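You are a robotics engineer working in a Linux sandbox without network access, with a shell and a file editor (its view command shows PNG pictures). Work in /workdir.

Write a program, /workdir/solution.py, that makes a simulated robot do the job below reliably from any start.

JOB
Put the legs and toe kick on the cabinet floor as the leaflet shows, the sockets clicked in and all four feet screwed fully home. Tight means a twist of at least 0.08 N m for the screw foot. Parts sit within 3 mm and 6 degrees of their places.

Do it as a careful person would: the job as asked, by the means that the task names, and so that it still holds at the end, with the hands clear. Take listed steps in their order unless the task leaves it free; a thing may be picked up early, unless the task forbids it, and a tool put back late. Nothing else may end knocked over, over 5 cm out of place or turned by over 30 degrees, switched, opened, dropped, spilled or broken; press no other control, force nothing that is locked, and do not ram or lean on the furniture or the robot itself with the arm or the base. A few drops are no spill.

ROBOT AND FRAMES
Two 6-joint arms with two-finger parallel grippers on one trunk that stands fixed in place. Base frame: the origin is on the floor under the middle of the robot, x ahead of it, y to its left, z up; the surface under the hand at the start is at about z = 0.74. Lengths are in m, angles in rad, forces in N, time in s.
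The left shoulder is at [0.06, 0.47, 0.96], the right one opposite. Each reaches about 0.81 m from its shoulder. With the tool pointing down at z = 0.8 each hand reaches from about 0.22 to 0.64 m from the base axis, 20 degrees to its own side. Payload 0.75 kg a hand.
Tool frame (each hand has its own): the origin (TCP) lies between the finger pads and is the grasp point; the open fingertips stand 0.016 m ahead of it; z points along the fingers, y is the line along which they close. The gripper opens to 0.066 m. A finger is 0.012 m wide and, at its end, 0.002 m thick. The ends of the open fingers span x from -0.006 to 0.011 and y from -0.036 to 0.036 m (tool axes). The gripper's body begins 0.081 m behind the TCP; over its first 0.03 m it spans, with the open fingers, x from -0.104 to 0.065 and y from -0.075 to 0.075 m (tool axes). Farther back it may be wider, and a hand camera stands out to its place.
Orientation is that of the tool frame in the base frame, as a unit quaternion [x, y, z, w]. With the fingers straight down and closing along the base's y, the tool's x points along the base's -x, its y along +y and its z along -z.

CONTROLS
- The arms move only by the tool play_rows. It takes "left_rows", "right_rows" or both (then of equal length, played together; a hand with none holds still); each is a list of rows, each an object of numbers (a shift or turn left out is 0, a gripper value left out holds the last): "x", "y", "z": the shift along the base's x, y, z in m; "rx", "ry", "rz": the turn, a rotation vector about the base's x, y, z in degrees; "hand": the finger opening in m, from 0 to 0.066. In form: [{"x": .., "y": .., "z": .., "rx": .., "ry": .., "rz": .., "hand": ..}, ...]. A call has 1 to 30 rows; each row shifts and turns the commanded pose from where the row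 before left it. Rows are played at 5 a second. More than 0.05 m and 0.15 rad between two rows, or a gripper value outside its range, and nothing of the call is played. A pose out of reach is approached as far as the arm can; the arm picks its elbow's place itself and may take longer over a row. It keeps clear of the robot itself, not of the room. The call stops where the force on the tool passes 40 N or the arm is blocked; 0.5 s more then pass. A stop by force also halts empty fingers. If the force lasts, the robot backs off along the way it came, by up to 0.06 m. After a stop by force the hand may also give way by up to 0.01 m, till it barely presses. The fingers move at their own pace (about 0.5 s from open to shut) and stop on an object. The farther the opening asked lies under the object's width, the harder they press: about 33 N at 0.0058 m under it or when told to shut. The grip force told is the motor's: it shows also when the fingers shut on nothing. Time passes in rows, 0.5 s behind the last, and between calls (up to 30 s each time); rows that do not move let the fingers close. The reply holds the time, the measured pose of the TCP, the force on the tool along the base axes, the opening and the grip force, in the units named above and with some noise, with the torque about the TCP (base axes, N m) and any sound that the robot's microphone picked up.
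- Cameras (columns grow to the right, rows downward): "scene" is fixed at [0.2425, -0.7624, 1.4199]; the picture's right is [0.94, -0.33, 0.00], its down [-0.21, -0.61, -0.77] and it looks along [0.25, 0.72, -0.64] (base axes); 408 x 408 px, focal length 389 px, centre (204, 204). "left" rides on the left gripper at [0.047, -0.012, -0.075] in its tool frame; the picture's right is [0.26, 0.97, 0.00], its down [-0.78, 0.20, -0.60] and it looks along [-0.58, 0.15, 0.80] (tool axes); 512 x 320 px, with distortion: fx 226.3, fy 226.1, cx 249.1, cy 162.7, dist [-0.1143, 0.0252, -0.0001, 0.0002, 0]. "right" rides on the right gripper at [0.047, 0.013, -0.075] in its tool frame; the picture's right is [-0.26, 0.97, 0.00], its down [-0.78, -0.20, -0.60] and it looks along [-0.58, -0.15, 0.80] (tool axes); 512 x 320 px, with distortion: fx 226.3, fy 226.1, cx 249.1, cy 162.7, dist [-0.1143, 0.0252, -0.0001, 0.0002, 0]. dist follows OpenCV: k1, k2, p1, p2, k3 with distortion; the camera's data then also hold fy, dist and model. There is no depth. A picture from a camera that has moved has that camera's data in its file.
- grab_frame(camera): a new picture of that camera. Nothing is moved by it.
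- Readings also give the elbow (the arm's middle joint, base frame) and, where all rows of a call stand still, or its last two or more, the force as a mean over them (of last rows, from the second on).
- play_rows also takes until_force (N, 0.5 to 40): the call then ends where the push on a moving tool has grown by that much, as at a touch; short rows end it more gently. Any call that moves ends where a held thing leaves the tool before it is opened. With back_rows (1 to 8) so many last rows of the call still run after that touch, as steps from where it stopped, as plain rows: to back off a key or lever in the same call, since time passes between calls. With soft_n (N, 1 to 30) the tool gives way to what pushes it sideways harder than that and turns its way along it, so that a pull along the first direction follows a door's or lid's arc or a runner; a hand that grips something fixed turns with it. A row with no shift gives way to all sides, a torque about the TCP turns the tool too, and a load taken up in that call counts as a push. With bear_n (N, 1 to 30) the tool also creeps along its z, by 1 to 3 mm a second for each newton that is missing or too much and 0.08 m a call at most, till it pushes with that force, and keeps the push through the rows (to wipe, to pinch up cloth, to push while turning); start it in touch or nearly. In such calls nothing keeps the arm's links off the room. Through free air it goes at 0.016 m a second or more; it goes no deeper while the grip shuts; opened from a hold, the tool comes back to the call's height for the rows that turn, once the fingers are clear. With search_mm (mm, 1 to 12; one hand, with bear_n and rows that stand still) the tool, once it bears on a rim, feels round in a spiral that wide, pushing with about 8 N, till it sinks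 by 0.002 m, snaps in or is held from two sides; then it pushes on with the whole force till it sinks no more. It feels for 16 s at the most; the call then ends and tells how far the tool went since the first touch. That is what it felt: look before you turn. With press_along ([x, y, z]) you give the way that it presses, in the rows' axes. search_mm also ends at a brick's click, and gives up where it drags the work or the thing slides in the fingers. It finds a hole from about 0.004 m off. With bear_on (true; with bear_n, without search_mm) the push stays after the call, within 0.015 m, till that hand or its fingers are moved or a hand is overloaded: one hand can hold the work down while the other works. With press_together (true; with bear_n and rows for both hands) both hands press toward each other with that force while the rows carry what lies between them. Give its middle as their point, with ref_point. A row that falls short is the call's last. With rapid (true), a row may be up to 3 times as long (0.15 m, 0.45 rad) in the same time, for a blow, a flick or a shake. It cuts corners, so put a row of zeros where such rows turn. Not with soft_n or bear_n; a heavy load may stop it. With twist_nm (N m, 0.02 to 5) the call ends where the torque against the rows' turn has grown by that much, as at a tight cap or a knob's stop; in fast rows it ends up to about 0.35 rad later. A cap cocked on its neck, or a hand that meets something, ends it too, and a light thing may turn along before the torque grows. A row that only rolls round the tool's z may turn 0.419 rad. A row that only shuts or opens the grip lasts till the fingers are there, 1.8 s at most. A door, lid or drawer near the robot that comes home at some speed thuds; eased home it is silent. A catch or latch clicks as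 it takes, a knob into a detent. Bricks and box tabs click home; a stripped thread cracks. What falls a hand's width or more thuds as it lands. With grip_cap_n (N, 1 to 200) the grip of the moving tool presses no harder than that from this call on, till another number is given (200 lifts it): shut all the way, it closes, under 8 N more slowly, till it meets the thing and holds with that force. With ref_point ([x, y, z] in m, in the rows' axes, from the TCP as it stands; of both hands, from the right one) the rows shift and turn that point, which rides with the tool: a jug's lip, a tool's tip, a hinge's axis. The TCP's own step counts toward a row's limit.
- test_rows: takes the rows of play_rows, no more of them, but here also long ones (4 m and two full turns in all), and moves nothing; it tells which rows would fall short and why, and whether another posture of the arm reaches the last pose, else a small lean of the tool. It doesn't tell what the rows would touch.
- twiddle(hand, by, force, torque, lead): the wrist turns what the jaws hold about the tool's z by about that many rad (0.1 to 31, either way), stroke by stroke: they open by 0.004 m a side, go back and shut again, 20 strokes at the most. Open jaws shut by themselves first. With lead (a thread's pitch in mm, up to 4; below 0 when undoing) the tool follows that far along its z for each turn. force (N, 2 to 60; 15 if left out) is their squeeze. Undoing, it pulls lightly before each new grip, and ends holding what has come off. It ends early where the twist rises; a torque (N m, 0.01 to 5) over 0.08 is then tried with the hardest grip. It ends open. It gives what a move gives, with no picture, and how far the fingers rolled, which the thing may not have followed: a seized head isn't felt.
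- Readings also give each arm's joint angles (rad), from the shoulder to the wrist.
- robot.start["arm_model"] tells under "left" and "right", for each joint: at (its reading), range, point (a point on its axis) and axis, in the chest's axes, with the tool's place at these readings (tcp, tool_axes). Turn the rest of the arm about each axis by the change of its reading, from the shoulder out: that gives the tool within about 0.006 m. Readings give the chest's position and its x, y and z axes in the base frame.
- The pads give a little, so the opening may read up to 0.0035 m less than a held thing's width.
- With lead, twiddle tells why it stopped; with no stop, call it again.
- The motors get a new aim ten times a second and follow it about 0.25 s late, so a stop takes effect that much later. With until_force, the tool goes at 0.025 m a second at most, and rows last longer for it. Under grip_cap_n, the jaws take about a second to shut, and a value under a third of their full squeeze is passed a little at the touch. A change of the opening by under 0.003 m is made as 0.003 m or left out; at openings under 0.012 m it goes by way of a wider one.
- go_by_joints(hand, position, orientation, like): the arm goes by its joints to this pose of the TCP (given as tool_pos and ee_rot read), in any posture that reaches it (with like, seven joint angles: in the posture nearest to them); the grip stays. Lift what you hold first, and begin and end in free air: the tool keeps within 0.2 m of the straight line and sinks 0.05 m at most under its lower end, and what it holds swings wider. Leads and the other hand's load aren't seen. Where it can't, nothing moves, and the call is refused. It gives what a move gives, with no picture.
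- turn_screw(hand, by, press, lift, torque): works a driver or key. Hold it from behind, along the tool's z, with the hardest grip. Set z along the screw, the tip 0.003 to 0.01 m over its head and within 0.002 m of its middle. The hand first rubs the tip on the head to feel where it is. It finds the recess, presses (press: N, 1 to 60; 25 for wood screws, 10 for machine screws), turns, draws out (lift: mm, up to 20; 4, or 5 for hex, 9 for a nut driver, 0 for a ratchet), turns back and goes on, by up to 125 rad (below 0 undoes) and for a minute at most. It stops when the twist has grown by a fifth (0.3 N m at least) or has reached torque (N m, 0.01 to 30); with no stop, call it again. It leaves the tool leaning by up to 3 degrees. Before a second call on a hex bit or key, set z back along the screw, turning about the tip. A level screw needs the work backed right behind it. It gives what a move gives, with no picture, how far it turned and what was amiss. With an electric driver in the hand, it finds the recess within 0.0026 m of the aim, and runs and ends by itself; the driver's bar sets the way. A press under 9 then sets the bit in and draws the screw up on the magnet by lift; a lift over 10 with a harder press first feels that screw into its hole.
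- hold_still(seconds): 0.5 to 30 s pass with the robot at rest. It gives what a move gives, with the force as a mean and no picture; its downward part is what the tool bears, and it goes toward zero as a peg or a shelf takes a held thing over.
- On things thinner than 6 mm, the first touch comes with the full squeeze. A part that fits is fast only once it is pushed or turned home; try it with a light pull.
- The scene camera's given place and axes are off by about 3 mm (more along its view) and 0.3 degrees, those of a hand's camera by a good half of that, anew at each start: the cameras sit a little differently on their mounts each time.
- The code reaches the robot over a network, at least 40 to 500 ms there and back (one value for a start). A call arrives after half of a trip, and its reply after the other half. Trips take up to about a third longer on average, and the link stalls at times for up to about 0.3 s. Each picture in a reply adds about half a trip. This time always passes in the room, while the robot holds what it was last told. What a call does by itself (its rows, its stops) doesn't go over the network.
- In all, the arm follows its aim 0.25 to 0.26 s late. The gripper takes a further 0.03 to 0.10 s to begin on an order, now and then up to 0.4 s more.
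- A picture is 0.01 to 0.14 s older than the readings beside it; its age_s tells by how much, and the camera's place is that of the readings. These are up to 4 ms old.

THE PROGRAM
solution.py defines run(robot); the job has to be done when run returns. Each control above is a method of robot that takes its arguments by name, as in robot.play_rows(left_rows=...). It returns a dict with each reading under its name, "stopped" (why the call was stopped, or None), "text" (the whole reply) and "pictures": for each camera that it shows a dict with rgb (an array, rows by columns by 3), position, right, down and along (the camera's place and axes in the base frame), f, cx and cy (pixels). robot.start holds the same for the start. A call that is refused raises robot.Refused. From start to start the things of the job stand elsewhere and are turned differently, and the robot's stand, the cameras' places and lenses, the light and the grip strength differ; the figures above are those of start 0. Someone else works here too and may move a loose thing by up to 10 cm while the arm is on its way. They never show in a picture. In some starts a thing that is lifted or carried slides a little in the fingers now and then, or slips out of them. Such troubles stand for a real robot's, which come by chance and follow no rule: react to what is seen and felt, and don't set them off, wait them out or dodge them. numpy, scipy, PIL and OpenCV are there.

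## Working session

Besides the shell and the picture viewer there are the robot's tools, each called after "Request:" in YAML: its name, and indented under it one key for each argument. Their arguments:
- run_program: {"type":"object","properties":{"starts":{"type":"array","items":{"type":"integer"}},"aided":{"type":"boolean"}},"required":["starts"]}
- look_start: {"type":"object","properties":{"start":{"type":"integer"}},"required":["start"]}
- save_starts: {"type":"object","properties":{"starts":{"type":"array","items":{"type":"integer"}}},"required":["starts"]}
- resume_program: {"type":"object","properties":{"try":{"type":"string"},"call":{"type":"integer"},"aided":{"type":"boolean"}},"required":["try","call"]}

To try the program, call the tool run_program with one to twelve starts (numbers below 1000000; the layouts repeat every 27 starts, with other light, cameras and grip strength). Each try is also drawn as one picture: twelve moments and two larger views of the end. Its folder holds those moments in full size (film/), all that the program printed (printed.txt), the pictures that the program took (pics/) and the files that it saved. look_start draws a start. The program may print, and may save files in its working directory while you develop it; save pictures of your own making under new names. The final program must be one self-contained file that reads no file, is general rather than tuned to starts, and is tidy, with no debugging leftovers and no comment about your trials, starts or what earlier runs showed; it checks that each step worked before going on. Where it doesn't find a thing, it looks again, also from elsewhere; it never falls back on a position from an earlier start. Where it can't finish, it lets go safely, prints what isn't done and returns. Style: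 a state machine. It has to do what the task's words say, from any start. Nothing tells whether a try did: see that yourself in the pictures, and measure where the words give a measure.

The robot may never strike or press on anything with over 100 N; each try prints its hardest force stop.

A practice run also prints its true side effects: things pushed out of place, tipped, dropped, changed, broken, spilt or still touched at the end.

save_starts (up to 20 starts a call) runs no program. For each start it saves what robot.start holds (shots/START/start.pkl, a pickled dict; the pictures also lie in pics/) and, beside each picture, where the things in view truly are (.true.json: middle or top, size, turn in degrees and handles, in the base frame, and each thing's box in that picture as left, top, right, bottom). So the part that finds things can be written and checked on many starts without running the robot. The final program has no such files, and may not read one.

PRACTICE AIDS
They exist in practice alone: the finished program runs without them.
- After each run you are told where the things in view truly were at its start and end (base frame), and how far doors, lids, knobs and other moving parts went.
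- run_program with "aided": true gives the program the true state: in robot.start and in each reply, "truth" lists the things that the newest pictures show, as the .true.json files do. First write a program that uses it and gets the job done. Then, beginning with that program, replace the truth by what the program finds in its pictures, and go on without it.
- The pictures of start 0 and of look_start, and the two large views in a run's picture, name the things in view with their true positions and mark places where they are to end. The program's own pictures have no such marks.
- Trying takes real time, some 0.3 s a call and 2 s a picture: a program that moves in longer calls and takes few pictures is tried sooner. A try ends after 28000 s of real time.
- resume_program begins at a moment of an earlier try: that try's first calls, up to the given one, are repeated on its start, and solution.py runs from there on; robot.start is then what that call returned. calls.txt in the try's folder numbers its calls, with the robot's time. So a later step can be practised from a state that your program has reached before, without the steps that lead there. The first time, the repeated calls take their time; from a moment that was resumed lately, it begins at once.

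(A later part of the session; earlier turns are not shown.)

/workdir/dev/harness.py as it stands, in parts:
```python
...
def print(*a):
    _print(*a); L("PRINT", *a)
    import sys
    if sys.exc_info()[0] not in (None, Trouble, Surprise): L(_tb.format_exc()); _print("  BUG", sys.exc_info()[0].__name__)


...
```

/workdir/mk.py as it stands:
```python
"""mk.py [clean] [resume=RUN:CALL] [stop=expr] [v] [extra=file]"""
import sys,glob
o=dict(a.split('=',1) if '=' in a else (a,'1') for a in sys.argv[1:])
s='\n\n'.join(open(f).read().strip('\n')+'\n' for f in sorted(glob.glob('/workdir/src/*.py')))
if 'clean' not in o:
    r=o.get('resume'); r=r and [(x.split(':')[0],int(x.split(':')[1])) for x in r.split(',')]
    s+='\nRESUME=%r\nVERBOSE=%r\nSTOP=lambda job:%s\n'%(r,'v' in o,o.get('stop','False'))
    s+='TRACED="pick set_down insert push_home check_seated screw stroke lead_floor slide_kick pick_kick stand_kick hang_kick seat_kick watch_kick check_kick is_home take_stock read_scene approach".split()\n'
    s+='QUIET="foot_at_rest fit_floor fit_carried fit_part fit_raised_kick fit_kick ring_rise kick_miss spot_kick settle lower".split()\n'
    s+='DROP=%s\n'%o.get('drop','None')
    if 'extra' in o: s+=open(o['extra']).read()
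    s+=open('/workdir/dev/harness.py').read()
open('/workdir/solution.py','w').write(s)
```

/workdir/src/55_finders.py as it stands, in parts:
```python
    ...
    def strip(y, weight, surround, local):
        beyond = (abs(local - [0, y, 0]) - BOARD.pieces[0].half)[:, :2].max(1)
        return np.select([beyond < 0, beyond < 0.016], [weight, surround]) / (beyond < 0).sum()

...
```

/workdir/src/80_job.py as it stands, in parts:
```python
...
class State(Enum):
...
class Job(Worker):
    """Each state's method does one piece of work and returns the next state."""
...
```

Request:
run_program:
  starts: [78,79,80,81,82,83,84,85,86,87,88,89]
  aided: true

```text
start 78: the program ran to its end; ended at 2124 s after 896 calls; force stops 1, the hardest at 40 N; side effects: none; picture: runs/064_start78/film.png
truly, at the start (base frame, m): cabinet floor middle [0.413, -0.007, 0.749], turned -86.0 degrees; cabinet leg middle [0.529, 0.286, 0.782], turned 62.0 degrees; cabinet leg middle [0.688, 0.039, 0.782], turned -141.0 degrees; cabinet leg middle [0.489, -0.337, 0.782], turned 41.0 degrees; cabinet leg middle [0.585, -0.349, 0.782], turned 115.0 degrees; toe kick middle [0.621, -0.03, 0.781], turned -90.0 degrees; leg socket middle [0.548, 0.367, 0.76], turned -142.0 degrees; leg socket middle [0.357, 0.217, 0.76], turned -57.0 degrees; leg socket middle [0.374, 0.418, 0.76], turned 45.0 degrees; leg socket middle [0.322, 0.326, 0.76], turned -83.0 degrees; screw foot middle [0.337, -0.359, 0.757], turned 91.0 degrees; screw foot middle [0.559, -0.229, 0.757], turned 16.0 degrees; screw foot middle [0.463, -0.446, 0.757], turned 96.0 degrees; screw foot middle [0.426, -0.23, 0.757], turned 107.0 degrees
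truly, at the end (base frame, m): cabinet floor middle [0.365, 0.001, 0.749], turned -84.0 degrees; cabinet leg middle [0.433, 0.119, 0.806], turned -177.0 degrees; cabinet leg middle [0.304, 0.105, 0.806], turned -129.0 degrees; cabinet leg middle [0.457, -0.1, 0.806], turned 27.0 degrees; cabinet leg middle [0.328, -0.114, 0.806], turned 13.0 degrees; toe kick middle [0.305, -0.006, 0.799], turned -83.0 degrees; leg socket middle [0.433, 0.119, 0.768], turned 176.0 degrees; leg socket middle [0.303, 0.105, 0.768], turned -80.0 degrees; leg socket middle [0.457, -0.1, 0.768], turned 58.0 degrees; leg socket middle [0.328, -0.114, 0.768], turned -106.0 degrees; screw foot middle [0.304, 0.105, 0.847], turned 37.0 degrees; screw foot middle [0.328, -0.114, 0.847], turned -98.0 degrees; screw foot middle [0.433, 0.119, 0.847], turned -158.0 degrees; screw foot middle [0.457, -0.1, 0.847], turned 80.0 degrees
KICK: the toe kick slipped out of the right hand
FEET: the foot is not where it was
troubles 2 calls 896

start 79: the program ran to its end; ended at 1877 s after 888 calls; force stops 2, the hardest at 40 N; side effects: none; picture: runs/064_start79/film.png
truly, at the start (base frame, m): cabinet floor middle [0.412, -0.08, 0.749], turned -2.0 degrees; cabinet leg middle [0.659, 0.268, 0.782], turned -163.0 degrees; cabinet leg middle [0.462, 0.268, 0.782], turned -83.0 degrees; cabinet leg middle [0.606, -0.232, 0.782], turned 54.0 degrees; cabinet leg middle [0.569, -0.431, 0.782], turned -22.0 degrees; toe kick middle [0.621, -0.03, 0.781], turned -90.0 degrees; leg socket middle [0.572, 0.223, 0.76], turned 34.0 degrees; leg socket middle [0.403, 0.385, 0.76], turned -169.0 degrees; leg socket middle [0.363, 0.272, 0.76], turned -121.0 degrees; leg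 socket middle [0.391, 0.11, 0.76], turned 117.0 degrees; screw foot middle [0.32, -0.3, 0.757], turned 47.0 degrees; screw foot middle [0.312, -0.4, 0.757], turned 97.0 degrees; screw foot middle [0.501, -0.297, 0.757], turned 114.0 degrees; screw foot middle [0.581, -0.319, 0.757], turned -31.0 degrees
truly, at the end (base frame, m): cabinet floor middle [0.372, -0.037, 0.749], turned -76.0 degrees; cabinet leg middle [0.297, 0.058, 0.806], turned 110.0 degrees; cabinet leg middle [0.424, 0.089, 0.806], turned 120.0 degrees; cabinet leg middle [0.349, -0.155, 0.806], turned -106.0 degrees; cabinet leg middle [0.476, -0.125, 0.806], turned 67.0 degrees; toe kick middle [0.313, -0.051, 0.799], turned -76.0 degrees; leg socket middle [0.349, -0.155, 0.768], turned 36.0 degrees; leg socket middle [0.475, -0.125, 0.768], turned -152.0 degrees; leg socket middle [0.297, 0.059, 0.768], turned 104.0 degrees; leg socket middle [0.424, 0.089, 0.768], turned 43.0 degrees; screw foot middle [0.349, -0.155, 0.847], turned -122.0 degrees; screw foot middle [0.424, 0.089, 0.847], turned -103.0 degrees; screw foot middle [0.476, -0.125, 0.847], turned -171.0 degrees; screw foot middle [0.297, 0.058, 0.847], turned -124.0 degrees
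troubles 0 calls 888

start 80: the program ran to its end; ended at 1832 s after 811 calls; force stops 0; side effects: none; picture: runs/064_start80/film.png
truly, at the start (base frame, m): cabinet floor middle [0.406, -0.077, 0.749], turned -92.0 degrees; cabinet leg middle [0.312, 0.144, 0.782], turned 88.0 degrees; cabinet leg middle [0.371, 0.175, 0.782], turned 11.0 degrees; cabinet leg middle [0.613, -0.278, 0.782], turned -2.0 degrees; cabinet leg middle [0.535, -0.371, 0.782], turned 112.0 degrees; toe kick middle [0.639, 0.01, 0.781], turned 87.0 degrees; leg socket middle [0.464, 0.178, 0.76], turned 96.0 degrees; leg socket middle [0.372, 0.297, 0.76], turned -151.0 degrees; leg socket middle [0.724, 0.242, 0.76], turned 17.0 degrees; leg socket middle [0.536, 0.298, 0.76], turned 68.0 degrees; screw foot middle [0.398, -0.535, 0.757], turned 13.0 degrees; screw foot middle [0.407, -0.399, 0.757], turned -15.0 degrees; screw foot middle [0.486, -0.3, 0.757], turned -72.0 degrees; screw foot middle [0.345, -0.29, 0.757], turned -146.0 degrees
truly, at the end (base frame, m): cabinet floor middle [0.331, -0.049, 0.749], turned -83.0 degrees; cabinet leg middle [0.268, 0.054, 0.806], turned -11.0 degrees; cabinet leg middle [0.397, 0.07, 0.806], turned -117.0 degrees; cabinet leg middle [0.295, -0.164, 0.806], turned -19.0 degrees; cabinet leg middle [0.424, -0.148, 0.806], turned 64.0 degrees; toe kick middle [0.271, -0.056, 0.799], turned -83.0 degrees; leg socket middle [0.268, 0.054, 0.768], turned 87.0 degrees; leg socket middle [0.295, -0.164, 0.768], turned -179.0 degrees; leg socket middle [0.397, 0.07, 0.768], turned 32.0 degrees; leg socket middle [0.424, -0.148, 0.768], turned 98.0 degrees; screw foot middle [0.397, 0.07, 0.847], turned -145.0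 degrees; screw foot middle [0.268, 0.054, 0.847], turned -99.0 degrees; screw foot middle [0.424, -0.148, 0.847], turned -130.0 degrees; screw foot middle [0.295, -0.164, 0.847], turned 140.0 degrees
troubles 0 calls 811

start 81: the program ran to its end; ended at 2111 s after 890 calls; force stops 1, the hardest at 40 N; side effects: none; picture: runs/064_start81/film.png
truly, at the start (base frame, m): cabinet floor middle [0.408, 0.037, 0.749], turned -101.0 degrees; cabinet leg middle [0.629, 0.429, 0.782], turned -72.0 degrees; cabinet leg middle [0.471, 0.452, 0.782], turned -34.0 degrees; cabinet leg middle [0.721, -0.281, 0.782], turned -111.0 degrees; cabinet leg middle [0.453, -0.429, 0.782], turned 62.0 degrees; toe kick middle [0.617, 0.027, 0.781], turned 88.0 degrees; leg socket middle [0.403, 0.329, 0.76], turned 139.0 degrees; leg socket middle [0.627, 0.292, 0.76], turned 30.0 degrees; leg socket middle [0.302, 0.388, 0.76], turned -102.0 degrees; leg socket middle [0.511, 0.27, 0.76], turned -166.0 degrees; screw foot middle [0.532, -0.268, 0.757], turned -169.0 degrees; screw foot middle [0.332, -0.361, 0.757], turned -41.0 degrees; screw foot middle [0.413, -0.222, 0.757], turned -118.0 degrees; screw foot middle [0.329, -0.244, 0.757], turned -93.0 degrees
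truly, at the end (base frame, m): cabinet floor middle [0.38, 0.027, 0.749], turned -99.0 degrees; cabinet leg middle [0.476, 0.123, 0.806], turned 51.0 degrees; cabinet leg middle [0.348, 0.143, 0.806], turned -155.0 degrees; cabinet leg middle [0.314, -0.074, 0.806], turned 14.0 degrees; cabinet leg middle [0.442, -0.094, 0.806], turned 151.0 degrees; toe kick middle [0.32, 0.036, 0.799], turned -99.0 degrees; leg socket middle [0.347, 0.143, 0.768], turned 88.0 degrees; leg socket middle [0.314, -0.075, 0.768], turned -19.0 degrees; leg socket middle [0.442, -0.094, 0.768], turned -97.0 degrees; leg socket middle [0.476, 0.123, 0.768], turned 93.0 degrees; screw foot middle [0.348, 0.143, 0.847], turned 141.0 degrees; screw foot middle [0.476, 0.123, 0.847], turned 0.0 degrees; screw foot middle [0.442, -0.094, 0.847], turned -60.0 degrees; screw foot middle [0.314, -0.074, 0.847], turned -100.0 degrees
KICK: the toe kick slipped out of the right hand
FEET: the left arm does not reach a pose
troubles 2 calls 890

start 82: the program ran to its end; ended at 1701 s after 825 calls; force stops 1, the hardest at 40 N; side effects: none; picture: runs/064_start82/film.png
truly, at the start (base frame, m): cabinet floor middle [0.411, 0.032, 0.749], turned -94.0 degrees; cabinet leg middle [0.429, 0.315, 0.782], turned -47.0 degrees; cabinet leg middle [0.7, 0.186, 0.782], turned 9.0 degrees; cabinet leg middle [0.364, -0.226, 0.782], turned -89.0 degrees; cabinet leg middle [0.612, -0.189, 0.782], turned 178.0 degrees; toe kick middle [0.621, 0.02, 0.781], turned -90.0 degrees; leg socket middle [0.353, 0.32, 0.76], turned -17.0 degrees; leg socket middle [0.402, 0.449, 0.76], turned -118.0 degrees; leg socket middle [0.549, 0.246, 0.76], turned -70.0 degrees; leg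 socket middle [0.678, 0.31, 0.76], turned 173.0 degrees; screw foot middle [0.38, -0.36, 0.757], turned -117.0 degrees; screw foot middle [0.463, -0.224, 0.757], turned 177.0 degrees; screw foot middle [0.299, -0.313, 0.757], turned -62.0 degrees; screw foot middle [0.539, -0.234, 0.757], turned 169.0 degrees
truly, at the end (base frame, m): cabinet floor middle [0.359, 0.0, 0.749], turned -94.0 degrees; cabinet leg middle [0.448, 0.103, 0.806], turned 120.0 degrees; cabinet leg middle [0.318, 0.114, 0.806], turned 180.0 degrees; cabinet leg middle [0.431, -0.116, 0.806], turned -95.0 degrees; cabinet leg middle [0.301, -0.105, 0.806], turned 95.0 degrees; toe kick middle [0.299, 0.005, 0.799], turned -94.0 degrees; leg socket middle [0.318, 0.114, 0.768], turned -49.0 degrees; leg socket middle [0.431, -0.115, 0.768], turned -122.0 degrees; leg socket middle [0.448, 0.104, 0.768], turned -174.0 degrees; leg socket middle [0.301, -0.105, 0.768], turned 119.0 degrees; screw foot middle [0.448, 0.103, 0.847], turned 158.0 degrees; screw foot middle [0.431, -0.116, 0.847], turned 177.0 degrees; screw foot middle [0.301, -0.105, 0.847], turned 180.0 degrees; screw foot middle [0.318, 0.114, 0.847], turned 35.0 degrees
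troubles 0 calls 825

start 83: the program ran to its end; ended at 1727 s after 850 calls; force stops 1, the hardest at 40 N; side effects: none; picture: runs/064_start83/film.png
truly, at the start (base frame, m): cabinet floor middle [0.465, -0.06, 0.749], turned -93.0 degrees; cabinet leg middle [0.638, 0.159, 0.782], turned 177.0 degrees; cabinet leg middle [0.705, 0.171, 0.782], turned 70.0 degrees; cabinet leg middle [0.642, -0.373, 0.782], turned -80.0 degrees; cabinet leg middle [0.581, -0.427, 0.782], turned 30.0 degrees; toe kick middle [0.671, -0.13, 0.781], turned -90.0 degrees; leg socket middle [0.552, 0.34, 0.76], turned 172.0 degrees; leg socket middle [0.363, 0.185, 0.76], turned 145.0 degrees; leg socket middle [0.405, 0.309, 0.76], turned 110.0 degrees; leg socket middle [0.48, 0.213, 0.76], turned -179.0 degrees; screw foot middle [0.457, -0.454, 0.757], turned -130.0 degrees; screw foot middle [0.478, -0.3, 0.757], turned -82.0 degrees; screw foot middle [0.397, -0.279, 0.757], turned 174.0 degrees
truly, at the end (base frame, m): cabinet floor middle [0.38, -0.002, 0.749], turned -92.0 degrees; cabinet leg middle [0.465, 0.105, 0.806], turned 23.0 degrees; cabinet leg middle [0.335, 0.11, 0.806], turned 77.0 degrees; cabinet leg middle [0.326, -0.11, 0.806], turned -109.0 degrees; cabinet leg middle [0.457, -0.115, 0.806], turned 131.0 degrees; toe kick middle [0.32, 0.001, 0.799], turned -92.0 degrees; leg socket middle [0.465, 0.105, 0.768], turned 60.0 degrees; leg socket middle [0.335, 0.11, 0.768], turned 126.0 degrees; leg socket middle [0.456, -0.115, 0.768], turned 145.0 degrees; leg socket middle [0.326, -0.11, 0.768], turned 159.0 degrees; screw foot middle [0.335, 0.11, 0.847], turned -4.0 degrees; screw foot middle [0.326, -0.11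, 0.847], turned -169.0 degrees; screw foot middle [0.465, 0.105, 0.847], turned 162.0 degrees; screw foot middle [0.457, -0.115, 0.847], turned -110.0 degrees
troubles 0 calls 850

start 84: the program ran to its end; ended at 1603 s after 757 calls; force stops 1, the hardest at 40 N; side effects: none; picture: runs/064_start84/film.png
truly, at the start (base frame, m): cabinet floor middle [0.399, 0.023, 0.749], turned -89.0 degrees; cabinet leg middle [0.509, 0.34, 0.782], turned -134.0 degrees; cabinet leg middle [0.619, 0.395, 0.782], turned -179.0 degrees; cabinet leg middle [0.472, -0.265, 0.782], turned 87.0 degrees; cabinet leg middle [0.339, -0.303, 0.782], turned -152.0 degrees; toe kick middle [0.621, 0.02, 0.781], turned -90.0 degrees; leg socket middle [0.326, 0.276, 0.76], turned -72.0 degrees; leg socket middle [0.382, 0.38, 0.76], turned -32.0 degrees; leg socket middle [0.517, 0.239, 0.76], turned -107.0 degrees; leg socket middle [0.467, 0.447, 0.76], turned -93.0 degrees; screw foot middle [0.335, -0.207, 0.757], turned -104.0 degrees; screw foot middle [0.552, -0.348, 0.757], turned 103.0 degrees; screw foot middle [0.465, -0.2, 0.757], turned -75.0 degrees; screw foot middle [0.474, -0.349, 0.757], turned -52.0 degrees
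truly, at the end (base frame, m): cabinet floor middle [0.369, 0.007, 0.749], turned -89.0 degrees; cabinet leg middle [0.447, 0.118, 0.806], turned 65.0 degrees; cabinet leg middle [0.317, 0.115, 0.806], turned 112.0 degrees; cabinet leg middle [0.452, -0.102, 0.806], turned 29.0 degrees; cabinet leg middle [0.322, -0.104, 0.806], turned 67.0 degrees; toe kick middle [0.309, 0.005, 0.799], turned -89.0 degrees; leg socket middle [0.317, 0.115, 0.768], turned -101.0 degrees; leg socket middle [0.322, -0.105, 0.768], turned -71.0 degrees; leg socket middle [0.447, 0.118, 0.768], turned 167.0 degrees; leg socket middle [0.452, -0.102, 0.768], turned -106.0 degrees; screw foot middle [0.322, -0.104, 0.847], turned 41.0 degrees; screw foot middle [0.447, 0.118, 0.847], turned -63.0 degrees; screw foot middle [0.452, -0.102, 0.847], turned -155.0 degrees; screw foot middle [0.317, 0.115, 0.847], turned -149.0 degrees
troubles 0 calls 757

start 85: the program ran to its end; ended at 1732 s after 842 calls; force stops 1, the hardest at 40 N; side effects: none; picture: runs/064_start85/film.png
truly, at the start (base frame, m): cabinet floor middle [0.411, -0.057, 0.749], turned 4.0 degrees; cabinet leg middle [0.471, 0.179, 0.782], turned -131.0 degrees; cabinet leg middle [0.484, 0.243, 0.782], turned -170.0 degrees; cabinet leg middle [0.344, -0.248, 0.782], turned 98.0 degrees; cabinet leg middle [0.689, -0.353, 0.782], turned 166.0 degrees; toe kick middle [0.629, -0.038, 0.781], turned 92.0 degrees; leg socket middle [0.62, 0.178, 0.76], turned 66.0 degrees; leg socket middle [0.368, 0.322, 0.76], turned -92.0 degrees; leg socket middle [0.587, 0.421, 0.76], turned 137.0 degrees; leg socket middle [0.341, 0.226, 0.76], turned 145.0 degrees; screw foot middle [0.46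, -0.286, 0.757], turned 143.0 degrees; screw foot middle [0.282, -0.38, 0.757], turned -111.0 degrees; screw foot middle [0.592, -0.441, 0.757], turned 141.0 degrees; screw foot middle [0.388, -0.416, 0.757], turned 73.0 degrees
truly, at the end (base frame, m): cabinet floor middle [0.365, -0.007, 0.749], turned -87.0 degrees; cabinet leg middle [0.44, 0.106, 0.806], turned 148.0 degrees; cabinet leg middle [0.31, 0.1, 0.806], turned -4.0 degrees; cabinet leg middle [0.32, -0.119, 0.806], turned 76.0 degrees; cabinet leg middle [0.45, -0.113, 0.806], turned -132.0 degrees; toe kick middle [0.304, -0.01, 0.799], turned -87.0 degrees; leg socket middle [0.31, 0.1, 0.768], turned -94.0 degrees; leg socket middle [0.32, -0.12, 0.768], turned -96.0 degrees; leg socket middle [0.45, -0.114, 0.768], turned 132.0 degrees; leg socket middle [0.44, 0.106, 0.768], turned 64.0 degrees; screw foot middle [0.45, -0.113, 0.847], turned -170.0 degrees; screw foot middle [0.32, -0.119, 0.847], turned -158.0 degrees; screw foot middle [0.44, 0.106, 0.847], turned -11.0 degrees; screw foot middle [0.31, 0.1, 0.847], turned -158.0 degrees
troubles 0 calls 842

start 86: the program ran to its end; ended at 1550 s after 728 calls; force stops 0; side effects: none; picture: runs/064_start86/film.png
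truly, at the start (base frame, m): cabinet floor middle [0.417, -0.014, 0.749], turned -86.0 degrees; cabinet leg middle [0.422, 0.308, 0.782], turned 30.0 degrees; cabinet leg middle [0.542, 0.266, 0.782], turned 139.0 degrees; cabinet leg middle [0.447, -0.251, 0.782], turned 45.0 degrees; cabinet leg middle [0.538, -0.222, 0.782], turned 164.0 degrees; toe kick middle [0.621, 0.02, 0.781], turned -90.0 degrees; leg socket middle [0.618, 0.293, 0.76], turned -111.0 degrees; leg socket middle [0.408, 0.395, 0.76], turned -91.0 degrees; leg socket middle [0.578, 0.446, 0.76], turned -56.0 degrees; leg socket middle [0.459, 0.222, 0.76], turned 122.0 degrees; screw foot middle [0.642, -0.258, 0.757], turned 109.0 degrees; screw foot middle [0.617, -0.341, 0.757], turned -69.0 degrees; screw foot middle [0.36, -0.319, 0.757], turned 20.0 degrees; screw foot middle [0.35, -0.237, 0.757], turned 18.0 degrees
truly, at the end (base frame, m): cabinet floor middle [0.363, 0.003, 0.749], turned -88.0 degrees; cabinet leg middle [0.309, 0.111, 0.806], turned -65.0 degrees; cabinet leg middle [0.439, 0.117, 0.806], turned -51.0 degrees; cabinet leg middle [0.448, -0.103, 0.806], turned 86.0 degrees; cabinet leg middle [0.318, -0.108, 0.806], turned 157.0 degrees; toe kick middle [0.303, 0.001, 0.799], turned -88.0 degrees; leg socket middle [0.318, -0.109, 0.768], turned -155.0 degrees; leg socket middle [0.439, 0.117, 0.768], turned -166.0 degrees; leg socket middle [0.448, -0.103, 0.768], turned -61.0 degrees; leg socket middle [0.309, 0.111, 0.768], turned 85.0 degrees; screw foot middle [0.309, 0.111, 0.847], turned -35.0 degrees; screw foot middle [0.439, 0.117, 0.847], turned -132.0 degrees; screw foot middle [0.448, -0.103, 0.847], turned 63.0 degrees; screw foot middle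 [0.318, -0.108, 0.847], turned -40.0 degrees
troubles 0 calls 728

start 87: the program ran to its end; ended at 1750 s after 818 calls; force stops 0; side effects: none; picture: runs/064_start87/film.png
truly, at the start (base frame, m): cabinet floor middle [0.41, -0.066, 0.749], turned -89.0 degrees; cabinet leg middle [0.591, 0.113, 0.782], turned 110.0 degrees; cabinet leg middle [0.659, 0.175, 0.782], turned 112.0 degrees; cabinet leg middle [0.296, -0.392, 0.782], turned -22.0 degrees; cabinet leg middle [0.383, -0.325, 0.782], turned 174.0 degrees; toe kick middle [0.621, -0.08, 0.781], turned -90.0 degrees; leg socket middle [0.588, 0.229, 0.76], turned -6.0 degrees; leg socket middle [0.578, 0.321, 0.76], turned -8.0 degrees; leg socket middle [0.462, 0.192, 0.76], turned -12.0 degrees; leg socket middle [0.353, 0.277, 0.76], turned -31.0 degrees; screw foot middle [0.646, -0.366, 0.757], turned -143.0 degrees; screw foot middle [0.527, -0.294, 0.757], turned 63.0 degrees; screw foot middle [0.375, -0.523, 0.757], turned 131.0 degrees; screw foot middle [0.518, -0.374, 0.757], turned 96.0 degrees
truly, at the end (base frame, m): cabinet floor middle [0.36, -0.008, 0.749], turned -86.0 degrees; cabinet leg middle [0.433, 0.107, 0.806], turned -138.0 degrees; cabinet leg middle [0.303, 0.099, 0.806], turned -116.0 degrees; cabinet leg middle [0.447, -0.112, 0.806], turned 48.0 degrees; cabinet leg middle [0.318, -0.121, 0.806], turned -159.0 degrees; toe kick middle [0.3, -0.011, 0.799], turned -86.0 degrees; leg socket middle [0.317, -0.121, 0.768], turned -42.0 degrees; leg socket middle [0.433, 0.107, 0.768], turned -110.0 degrees; leg socket middle [0.303, 0.099, 0.768], turned -24.0 degrees; leg socket middle [0.447, -0.112, 0.768], turned 11.0 degrees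; screw foot middle [0.303, 0.099, 0.847], turned 117.0 degrees; screw foot middle [0.447, -0.112, 0.847], turned 131.0 degrees; screw foot middle [0.433, 0.107, 0.847], turned -155.0 degrees; screw foot middle [0.318, -0.121, 0.847], turned 94.0 degrees
SOCKETS: the socket is not where it was
troubles 1 calls 818

start 88: the program ran to its end; ended at 1875 s after 847 calls; force stops 0; side effects: none; picture: runs/064_start88/film.png
truly, at the start (base frame, m): cabinet floor middle [0.421, -0.152, 0.749], turned -87.0 degrees; cabinet leg middle [0.509, 0.063, 0.782], turned -147.0 degrees; cabinet leg middle [0.419, 0.076, 0.782], turned -40.0 degrees; cabinet leg middle [0.621, -0.412, 0.782], turned 51.0 degrees; cabinet leg middle [0.396, -0.418, 0.782], turned -146.0 degrees; toe kick middle [0.621, -0.13, 0.781], turned -90.0 degrees; leg socket middle [0.322, 0.095, 0.76], turned -63.0 degrees; leg socket middle [0.624, 0.233, 0.76], turned -178.0 degrees; leg socket middle [0.369, 0.226, 0.76], turned 102.0 degrees; leg socket middle [0.281, 0.227, 0.76], turned 97.0 degrees; screw foot middle [0.325, -0.383, 0.757], turned 105.0 degrees; screw foot middle [0.641, -0.337, 0.757], turned 97.0 degrees; screw foot middle [0.556, -0.377, 0.757], turned -86.0 degrees; screw foot middle [0.51, -0.52, 0.757], turned -107.0 degrees
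truly, at the end (base frame, m): cabinet floor middle [0.365, -0.025, 0.749], turned -95.0 degrees; cabinet leg middle [0.455, 0.077, 0.806], turned 135.0 degrees; cabinet leg middle [0.326, 0.089, 0.806], turned -52.0 degrees; cabinet leg middle [0.305, -0.13, 0.806], turned 26.0 degrees; cabinet leg middle [0.435, -0.142, 0.806], turned -73.0 degrees; toe kick middle [0.305, -0.019, 0.799], turned -95.0 degrees; leg socket middle [0.326, 0.089, 0.768], turned 168.0 degrees; leg socket middle [0.435, -0.142, 0.768], turned -159.0 degrees; leg socket middle [0.305, -0.13, 0.768], turned -119.0 degrees; leg socket middle [0.455, 0.077, 0.768], turned 24.0 degrees; screw foot middle [0.305, -0.13, 0.847], turned 25.0 degrees; screw foot middle [0.326, 0.089, 0.847], turned 174.0 degrees; screw foot middle [0.435, -0.142, 0.847], turned -16.0 degrees; screw foot middle [0.455, 0.077, 0.847], turned 88.0 degrees
SOCKETS: the socket is not where it was
troubles 1 calls 847

start 89: the program ran to its end; ended at 1802 s after 763 calls; force stops 2, the hardest at 40 N; side effects: none; picture: runs/064_start89/film.png
truly, at the start (base frame, m): cabinet floor middle [0.462, 0.031, 0.749], turned -90.0 degrees; cabinet leg middle [0.622, 0.372, 0.782], turned 48.0 degrees; cabinet leg middle [0.56, 0.278, 0.782], turned -21.0 degrees; cabinet leg middle [0.486, -0.17, 0.782], turned -6.0 degrees; cabinet leg middle [0.616, -0.248, 0.782], turned 30.0 degrees; toe kick middle [0.662, 0.107, 0.781], turned 98.0 degrees; leg socket middle [0.386, 0.252, 0.76], turned 137.0 degrees; leg socket middle [0.497, 0.45, 0.76], turned -112.0 degrees; leg socket middle [0.479, 0.258, 0.76], turned -76.0 degrees; leg socket middle [0.397, 0.407, 0.76], turned -13.0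 degrees; screw foot middle [0.418, -0.178, 0.757], turned -24.0 degrees; screw foot middle [0.474, -0.285, 0.757], turned -75.0 degrees; screw foot middle [0.36, -0.277, 0.757], turned -105.0 degrees; screw foot middle [0.583, -0.423, 0.757], turned 61.0 degrees
truly, at the end (base frame, m): cabinet floor middle [0.393, 0.011, 0.749], turned -99.0 degrees; cabinet leg middle [0.36, 0.126, 0.806], turned -23.0 degrees; cabinet leg middle [0.489, 0.107, 0.806], turned 140.0 degrees; cabinet leg middle [0.456, -0.11, 0.806], turned 4.0 degrees; cabinet leg middle [0.327, -0.091, 0.806], turned -20.0 degrees; toe kick middle [0.333, 0.019, 0.799], turned -98.0 degrees; leg socket middle [0.36, 0.127, 0.768], turned 104.0 degrees; leg socket middle [0.456, -0.11, 0.768], turned -107.0 degrees; leg socket middle [0.327, -0.091, 0.768], turned -105.0 degrees; leg socket middle [0.488, 0.107, 0.768], turned -132.0 degrees; screw foot middle [0.456, -0.11, 0.847], turned -19.0 degrees; screw foot middle [0.36, 0.126, 0.847], turned 24.0 degrees; screw foot middle [0.327, -0.091, 0.847], turned -93.0 degrees; screw foot middle [0.489, 0.107, 0.847], turned -5.0 degrees
troubles 0 calls 763
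```

```bash
cd /workdir; python - <<'E'
import re,glob,collections
st=collections.defaultdict(collections.Counter)
for d in sorted(glob.glob('/workdir/runs/064*')):
    L=open(d+'/log.txt').read().split('\n'); top='';sub_='';n=0;cur=None;part=None
    for i,l in enumerate(L):
        if l.startswith('> '):
            if cur and n: st[cur][n]+=1
            cur=None;n=0
            top=l[:34]; m=re.match(r'> pick . (\w+)@',l)
            if m: part=m[1]
            if l.startswith('> insert'): cur=part
            if l.startswith('> screw'): cur='strokes'
        elif '> push_home' in l or '> stroke' in l: n+=1
        if re.match(r'\s+> ',l): sub_=l.strip()[:22]
        if 'stopped' in l and 'torque' not in l: print(d[-2:],top,'|',sub_,'|',l.strip()[:175])
for k,c in st.items(): print(k,sorted(c.items()))
E
grep -B9 "does not reach a pose" runs/064_start81/log.txt | cut -c1-160 | head -24
```

```text
78 > pick L leg@<[696.3  41.7 739.1]  | > approach L <[690.1   | #331 t812 l 9  p [687.9  38.  825.6] F [ 0.4 -0.2  1.3] M [9. 9. 1.] o30.1 stopped in row 9 (left hand): the force on the tool passed its limit at 40 N (the readings are from 
78 > hang_kick R #377 | > approach R <[ 609.8  | #378 t920 r 30  p [ 585.2 -281.5  896.7] F [17.2  5.2  3.5] M [-8. 34.  7.] o0.0 stopped in row 3 (right hand): the held thing left the tool; the commanded pose is now the mea
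79 > lead_floor L 2 <[-110.   80.   4 | > approach L <[315.7   | #204 t502 l 9  p [347.3 101.7 786.3] F [ 9.3 -9.2  2.7] M [  5.  23. -23.] o38.6 stopped in row 7 (left hand): the force on the tool passed its limit at 40 N (the readings are
79 > lead_floor L 2 <[-110.   80.   4 | > approach L <[345.  1 | #218 t523 l 9  p [380.5 100.9 785.8] F [ 15.6 -13.9   1.6] M [ 24.  47. -36.] o38.6 stopped in row 7 (left hand): the force on the tool passed its limit at 40 N (the readings 
81 > insert L 2 #82 | > push_home L <[508.   | #94 t304 l 4  p [507.9 133.7 784.2] F [-4.7  4.1 -1.3] M [-25. -22.  -5.] o39.1 stopped in row 4 (left hand): the force on the tool passed its limit at 40 N (the readings are 
81 > stand_kick R <[ 580. -300.  740. | > approach R <[ 629.4  | #373 t890 r 15  p [ 585.6 -296.3  879.6] F [4.3 1.4 0.7] M [-8. -6.  2.] o0.0 stopped in row 13 (right hand): the held thing left the tool; the commanded pose is now the measu
82 > insert L 0 #106 | > push_home L <[371.3  | #116 t319 l 4  p [366.3 141.8 793.1] F [-6.6  8.6 -2. ] M [-30. -24.  -2.] o38.8 stopped in row 3 (left hand): the force on the tool passed its limit at 40 N (the readings are
83 > insert L 2 #197 | > push_home L <[482.5  | #209 t489 l 4  p [483.1 101.6 786.1] F [-7.8  5.3 -0.7] M [-23. -28.  -1.] o39.5 stopped in row 4 (left hand): the force on the tool passed its limit at 40 N (the readings are
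84 > insert R 3 #195 | > push_home R <[454.4  | #208 t507 r 4  p [ 451.6 -100.   777.9] F [-4.1 -4.6 -0.1] M [ 56. -70.   2.] o38.9 stopped in row 3 (right hand): the force on the tool passed its limit at 40 N (the readings
85 > insert R 0 #119 | > push_home R <[ 302.9 | #130 t348 r 4  p [ 303.6 -111.9  786.8] F [-5.  -5.4 -2.7] M [ -1. -35.   3.] o38.6 stopped in row 4 (right hand): the force on the tool passed its limit at 40 N (the readings
89 > insert L 2 #156 | > push_home L <[485.4  | #167 t447 l 4  p [490.2 106.5 784.9] F [-11.7   9.5  -0.4] M [ -2. -33.  -2.] o39.7 stopped in row 3 (left hand): the force on the tool passed its limit at 40 N (the readings 
89 > stand_kick L <[550. 300. 740.] y | > approach L <[676.4 1 | #347 t841 l 30  p [656.6 178.8 835.4] F [-28.   11.2   1.7] M [ 13.  37. -14.] o11.6 stopped in row 28 (left hand): the force on the tool passed its limit at 40 N (the reading
socket [(1, 47), (2, 1)]
leg [(1, 47), (3, 1)]
foot [(1, 47), (2, 1)]
strokes [(4, 33), (5, 15)]
    =settle#726 1.1
> set_down R <[370.  50. 791.] y-90.8 l15.0> <[370.  50. 758.] y67.8 l0.0> #728
  =fit_carried#731 <[ 6.1 -0.1 33.3] y-158.0 l13.4>
  =lower#734 2.1
STEP FEET call 736 t1716 cpu37
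> pick L foot@<[370.  50. 758.] y67.8 l0.0> <[370.  50. 791.] y-38.2 l0.0> #736
  =fit_part#742 <[371.3  48.7 758.8] y0.0 l0.0> share 0.78 n 45
  =foot_at_rest#742 <[371.3  48.7 758.8] y0.0 l0.0>
  > approach L <[371.3  48.7 791.8] y-38.2 l0.0> [   0.    0. 1000.] #742
PRINT FEET: the left arm does not reach a pose
```

```bash
cd /workdir && grep -n -i "drop" dev/harness.py mk.py | cut -c1-220; grep -n -i -A16 "^if DROP\|def _drop" dev/harness.py | cut -c1-200 | head -40; for r in 033_start3 042_start21 042_start25 064_start78 064_start81; do grep -B3 "left the tool" runs/$r/log.txt | cut -c1-110 | head -4; echo; done
```

```text
dev/harness.py:30:            drop = False
dev/harness.py:31:            if DROP and name == "play_rows":
dev/harness.py:34:                    s.left = int(np.random.default_rng(int(s.start["pictures"]["scene"]["rgb"].sum()) + s.n // 1000).integers(*DROP))
dev/harness.py:38:                        k = {arm.name + "_rows": rows}; drop = True; L("PRINT forced drop")
dev/harness.py:43:                if drop: rep = dict(rep, stopped="dropped", **{arm.name + "_opening": 0.0})
mk.py:10:    s+='DROP=%s\n'%o.get('drop','None')
  #410 t1030 l 4  p [592.   79.5 823.7] F [  2.8  -1.6 -12. ] M [ -7. -15.  27.] o11.5 
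> stand_kick L <[580. 360. 740.] y-90.0 l0.0> #410
  #411 t1035 l 21  p [585.4 421.2 874.4] F [21.6  2.2 -7.8] M [ 40. -21.  23.] o11.5 
  #412 t1037 l 9  p [586.7 421.  851.9] F [-7.6 -1.2 -0.9] M [ 15. -29.  23.] o0.0 stopped in row 5 (left hand

  #332 t738 l 4  p [620.2 296.5 805.5] F [-5.6  1.5  4.9] M [10.  5. -2.] o11.5 
  #333 t740 l 6  p [618.7 296.5 845.7] F [  1.2  -0.3 -10. ] M [-16. -36.   6.] o11.5 
> hang_kick L #333
  #334 t743 l 30  p [585. 304. 961.] F [-5.9  1.  -1.3] M [  0. -22.   1.] o0.0 stopped in row 9 (left hand): 

  #459 t942 r 4  p [587.4 -72.2 800.1] F [ 2.9  2.3 -0.5] M [ 16. -11. -26.] o11.5 
  #460 t944 r 6  p [586.8 -73.2 837.8] F [  0.8   1.9 -11.7] M [  8. -20. -26.] o11.5 
> stand_kick R <[ 415. -360.  740.] y-90.0 l0.0> #460
  #461 t948 r 30  p [ 581.7 -184.8  865.9] F [-15.2  -4.   -0.8] M [  8. -23. -30.] o0.0 stopped in row 11 (ri

  > approach R <[ 609.8 -274.1  810. ] y-89.1 l10.0> [   0.    0. 1000.] #373
    =settle#375 0.7
> hang_kick R #377
  #378 t920 r 30  p [ 585.2 -281.5  896.7] F [17.2  5.2  3.5] M [-8. 34.  7.] o0.0 stopped in row 3 (right han

  > approach R <[ 629.4 -297.2  809.9] y-90.6 l20.6> [   0.    0. 1000.] #364
    =settle#370 1.4
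> stand_kick R <[ 580. -300.  740.] y90.0 l0.0> #372
  #373 t890 r 15  p [ 585.6 -296.3  879.6] F [4.3 1.4 0.7] M [-8. -6.  2.] o0.0 stopped in row 13 (right hand)
```

```bash
cd /workdir && sed -n 24,48p dev/harness.py | cut -c1-200; cat > dev/x_fast.py <<'E'
def _screw(job, arm, hole): job.scene.tight.add(hole)
Job.screw = _screw
Job.on_check = lambda job: State.DONE
E
python mk.py "drop=(3,40)" extra=dev/x_fast.py
```

```text
    def __init__(s, robot, n=0):
        s.r, s.start, s.Refused, s.n, s.truth, s.clock = robot, robot.start, robot.Refused, n, robot.start.get("truth"), 0
        s.f = open("log.pkl", "wb"); _pk.dump(("start", n, {}, dict(robot.start)), s.f)

    def __getattr__(s, name):
        def call(**k):
            drop = False
            if DROP and name == "play_rows":
                arm = s.job.arms["right_rows" in k]; rows = k[arm.name + "_rows"]
                if "left" not in s.__dict__:
                    s.left = int(np.random.default_rng(int(s.start["pictures"]["scene"]["rgb"].sum()) + s.n // 1000).integers(*DROP))
                if arm.carried and arm.carried.shape is KICK and s.left >= 0:
                    if s.left < len(rows):
                        rows = rows[:s.left + 2] + [{}] * 3; rows[s.left] = dict(rows[s.left], hand=0.03); rows[-2] = dict(hand=0.0)
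                        k = {arm.name + "_rows": rows}; drop = True; L("PRINT forced drop")
                        s.left = -1
                    else: s.left -= len(rows)
            try:
                rep = getattr(s.r, name)(**k)
                if drop: rep = dict(rep, stopped="dropped", **{arm.name + "_opening": 0.0})
            except s.Refused as e:
                L("REFUSED", name, e); raise
            s.n += 1; s.clock = rep.get("clock", s.clock)
            if rep.get("truth"): s.truth = rep["truth"]
            _pk.dump((name, s.n, k, dict(rep)), s.f); s.f.flush()
```

```bash
cd /workdir && python mk.py "drop=(8,45)" extra=dev/x_fast.py "stop=job.troubles>9"
```

```text
(no output)
```

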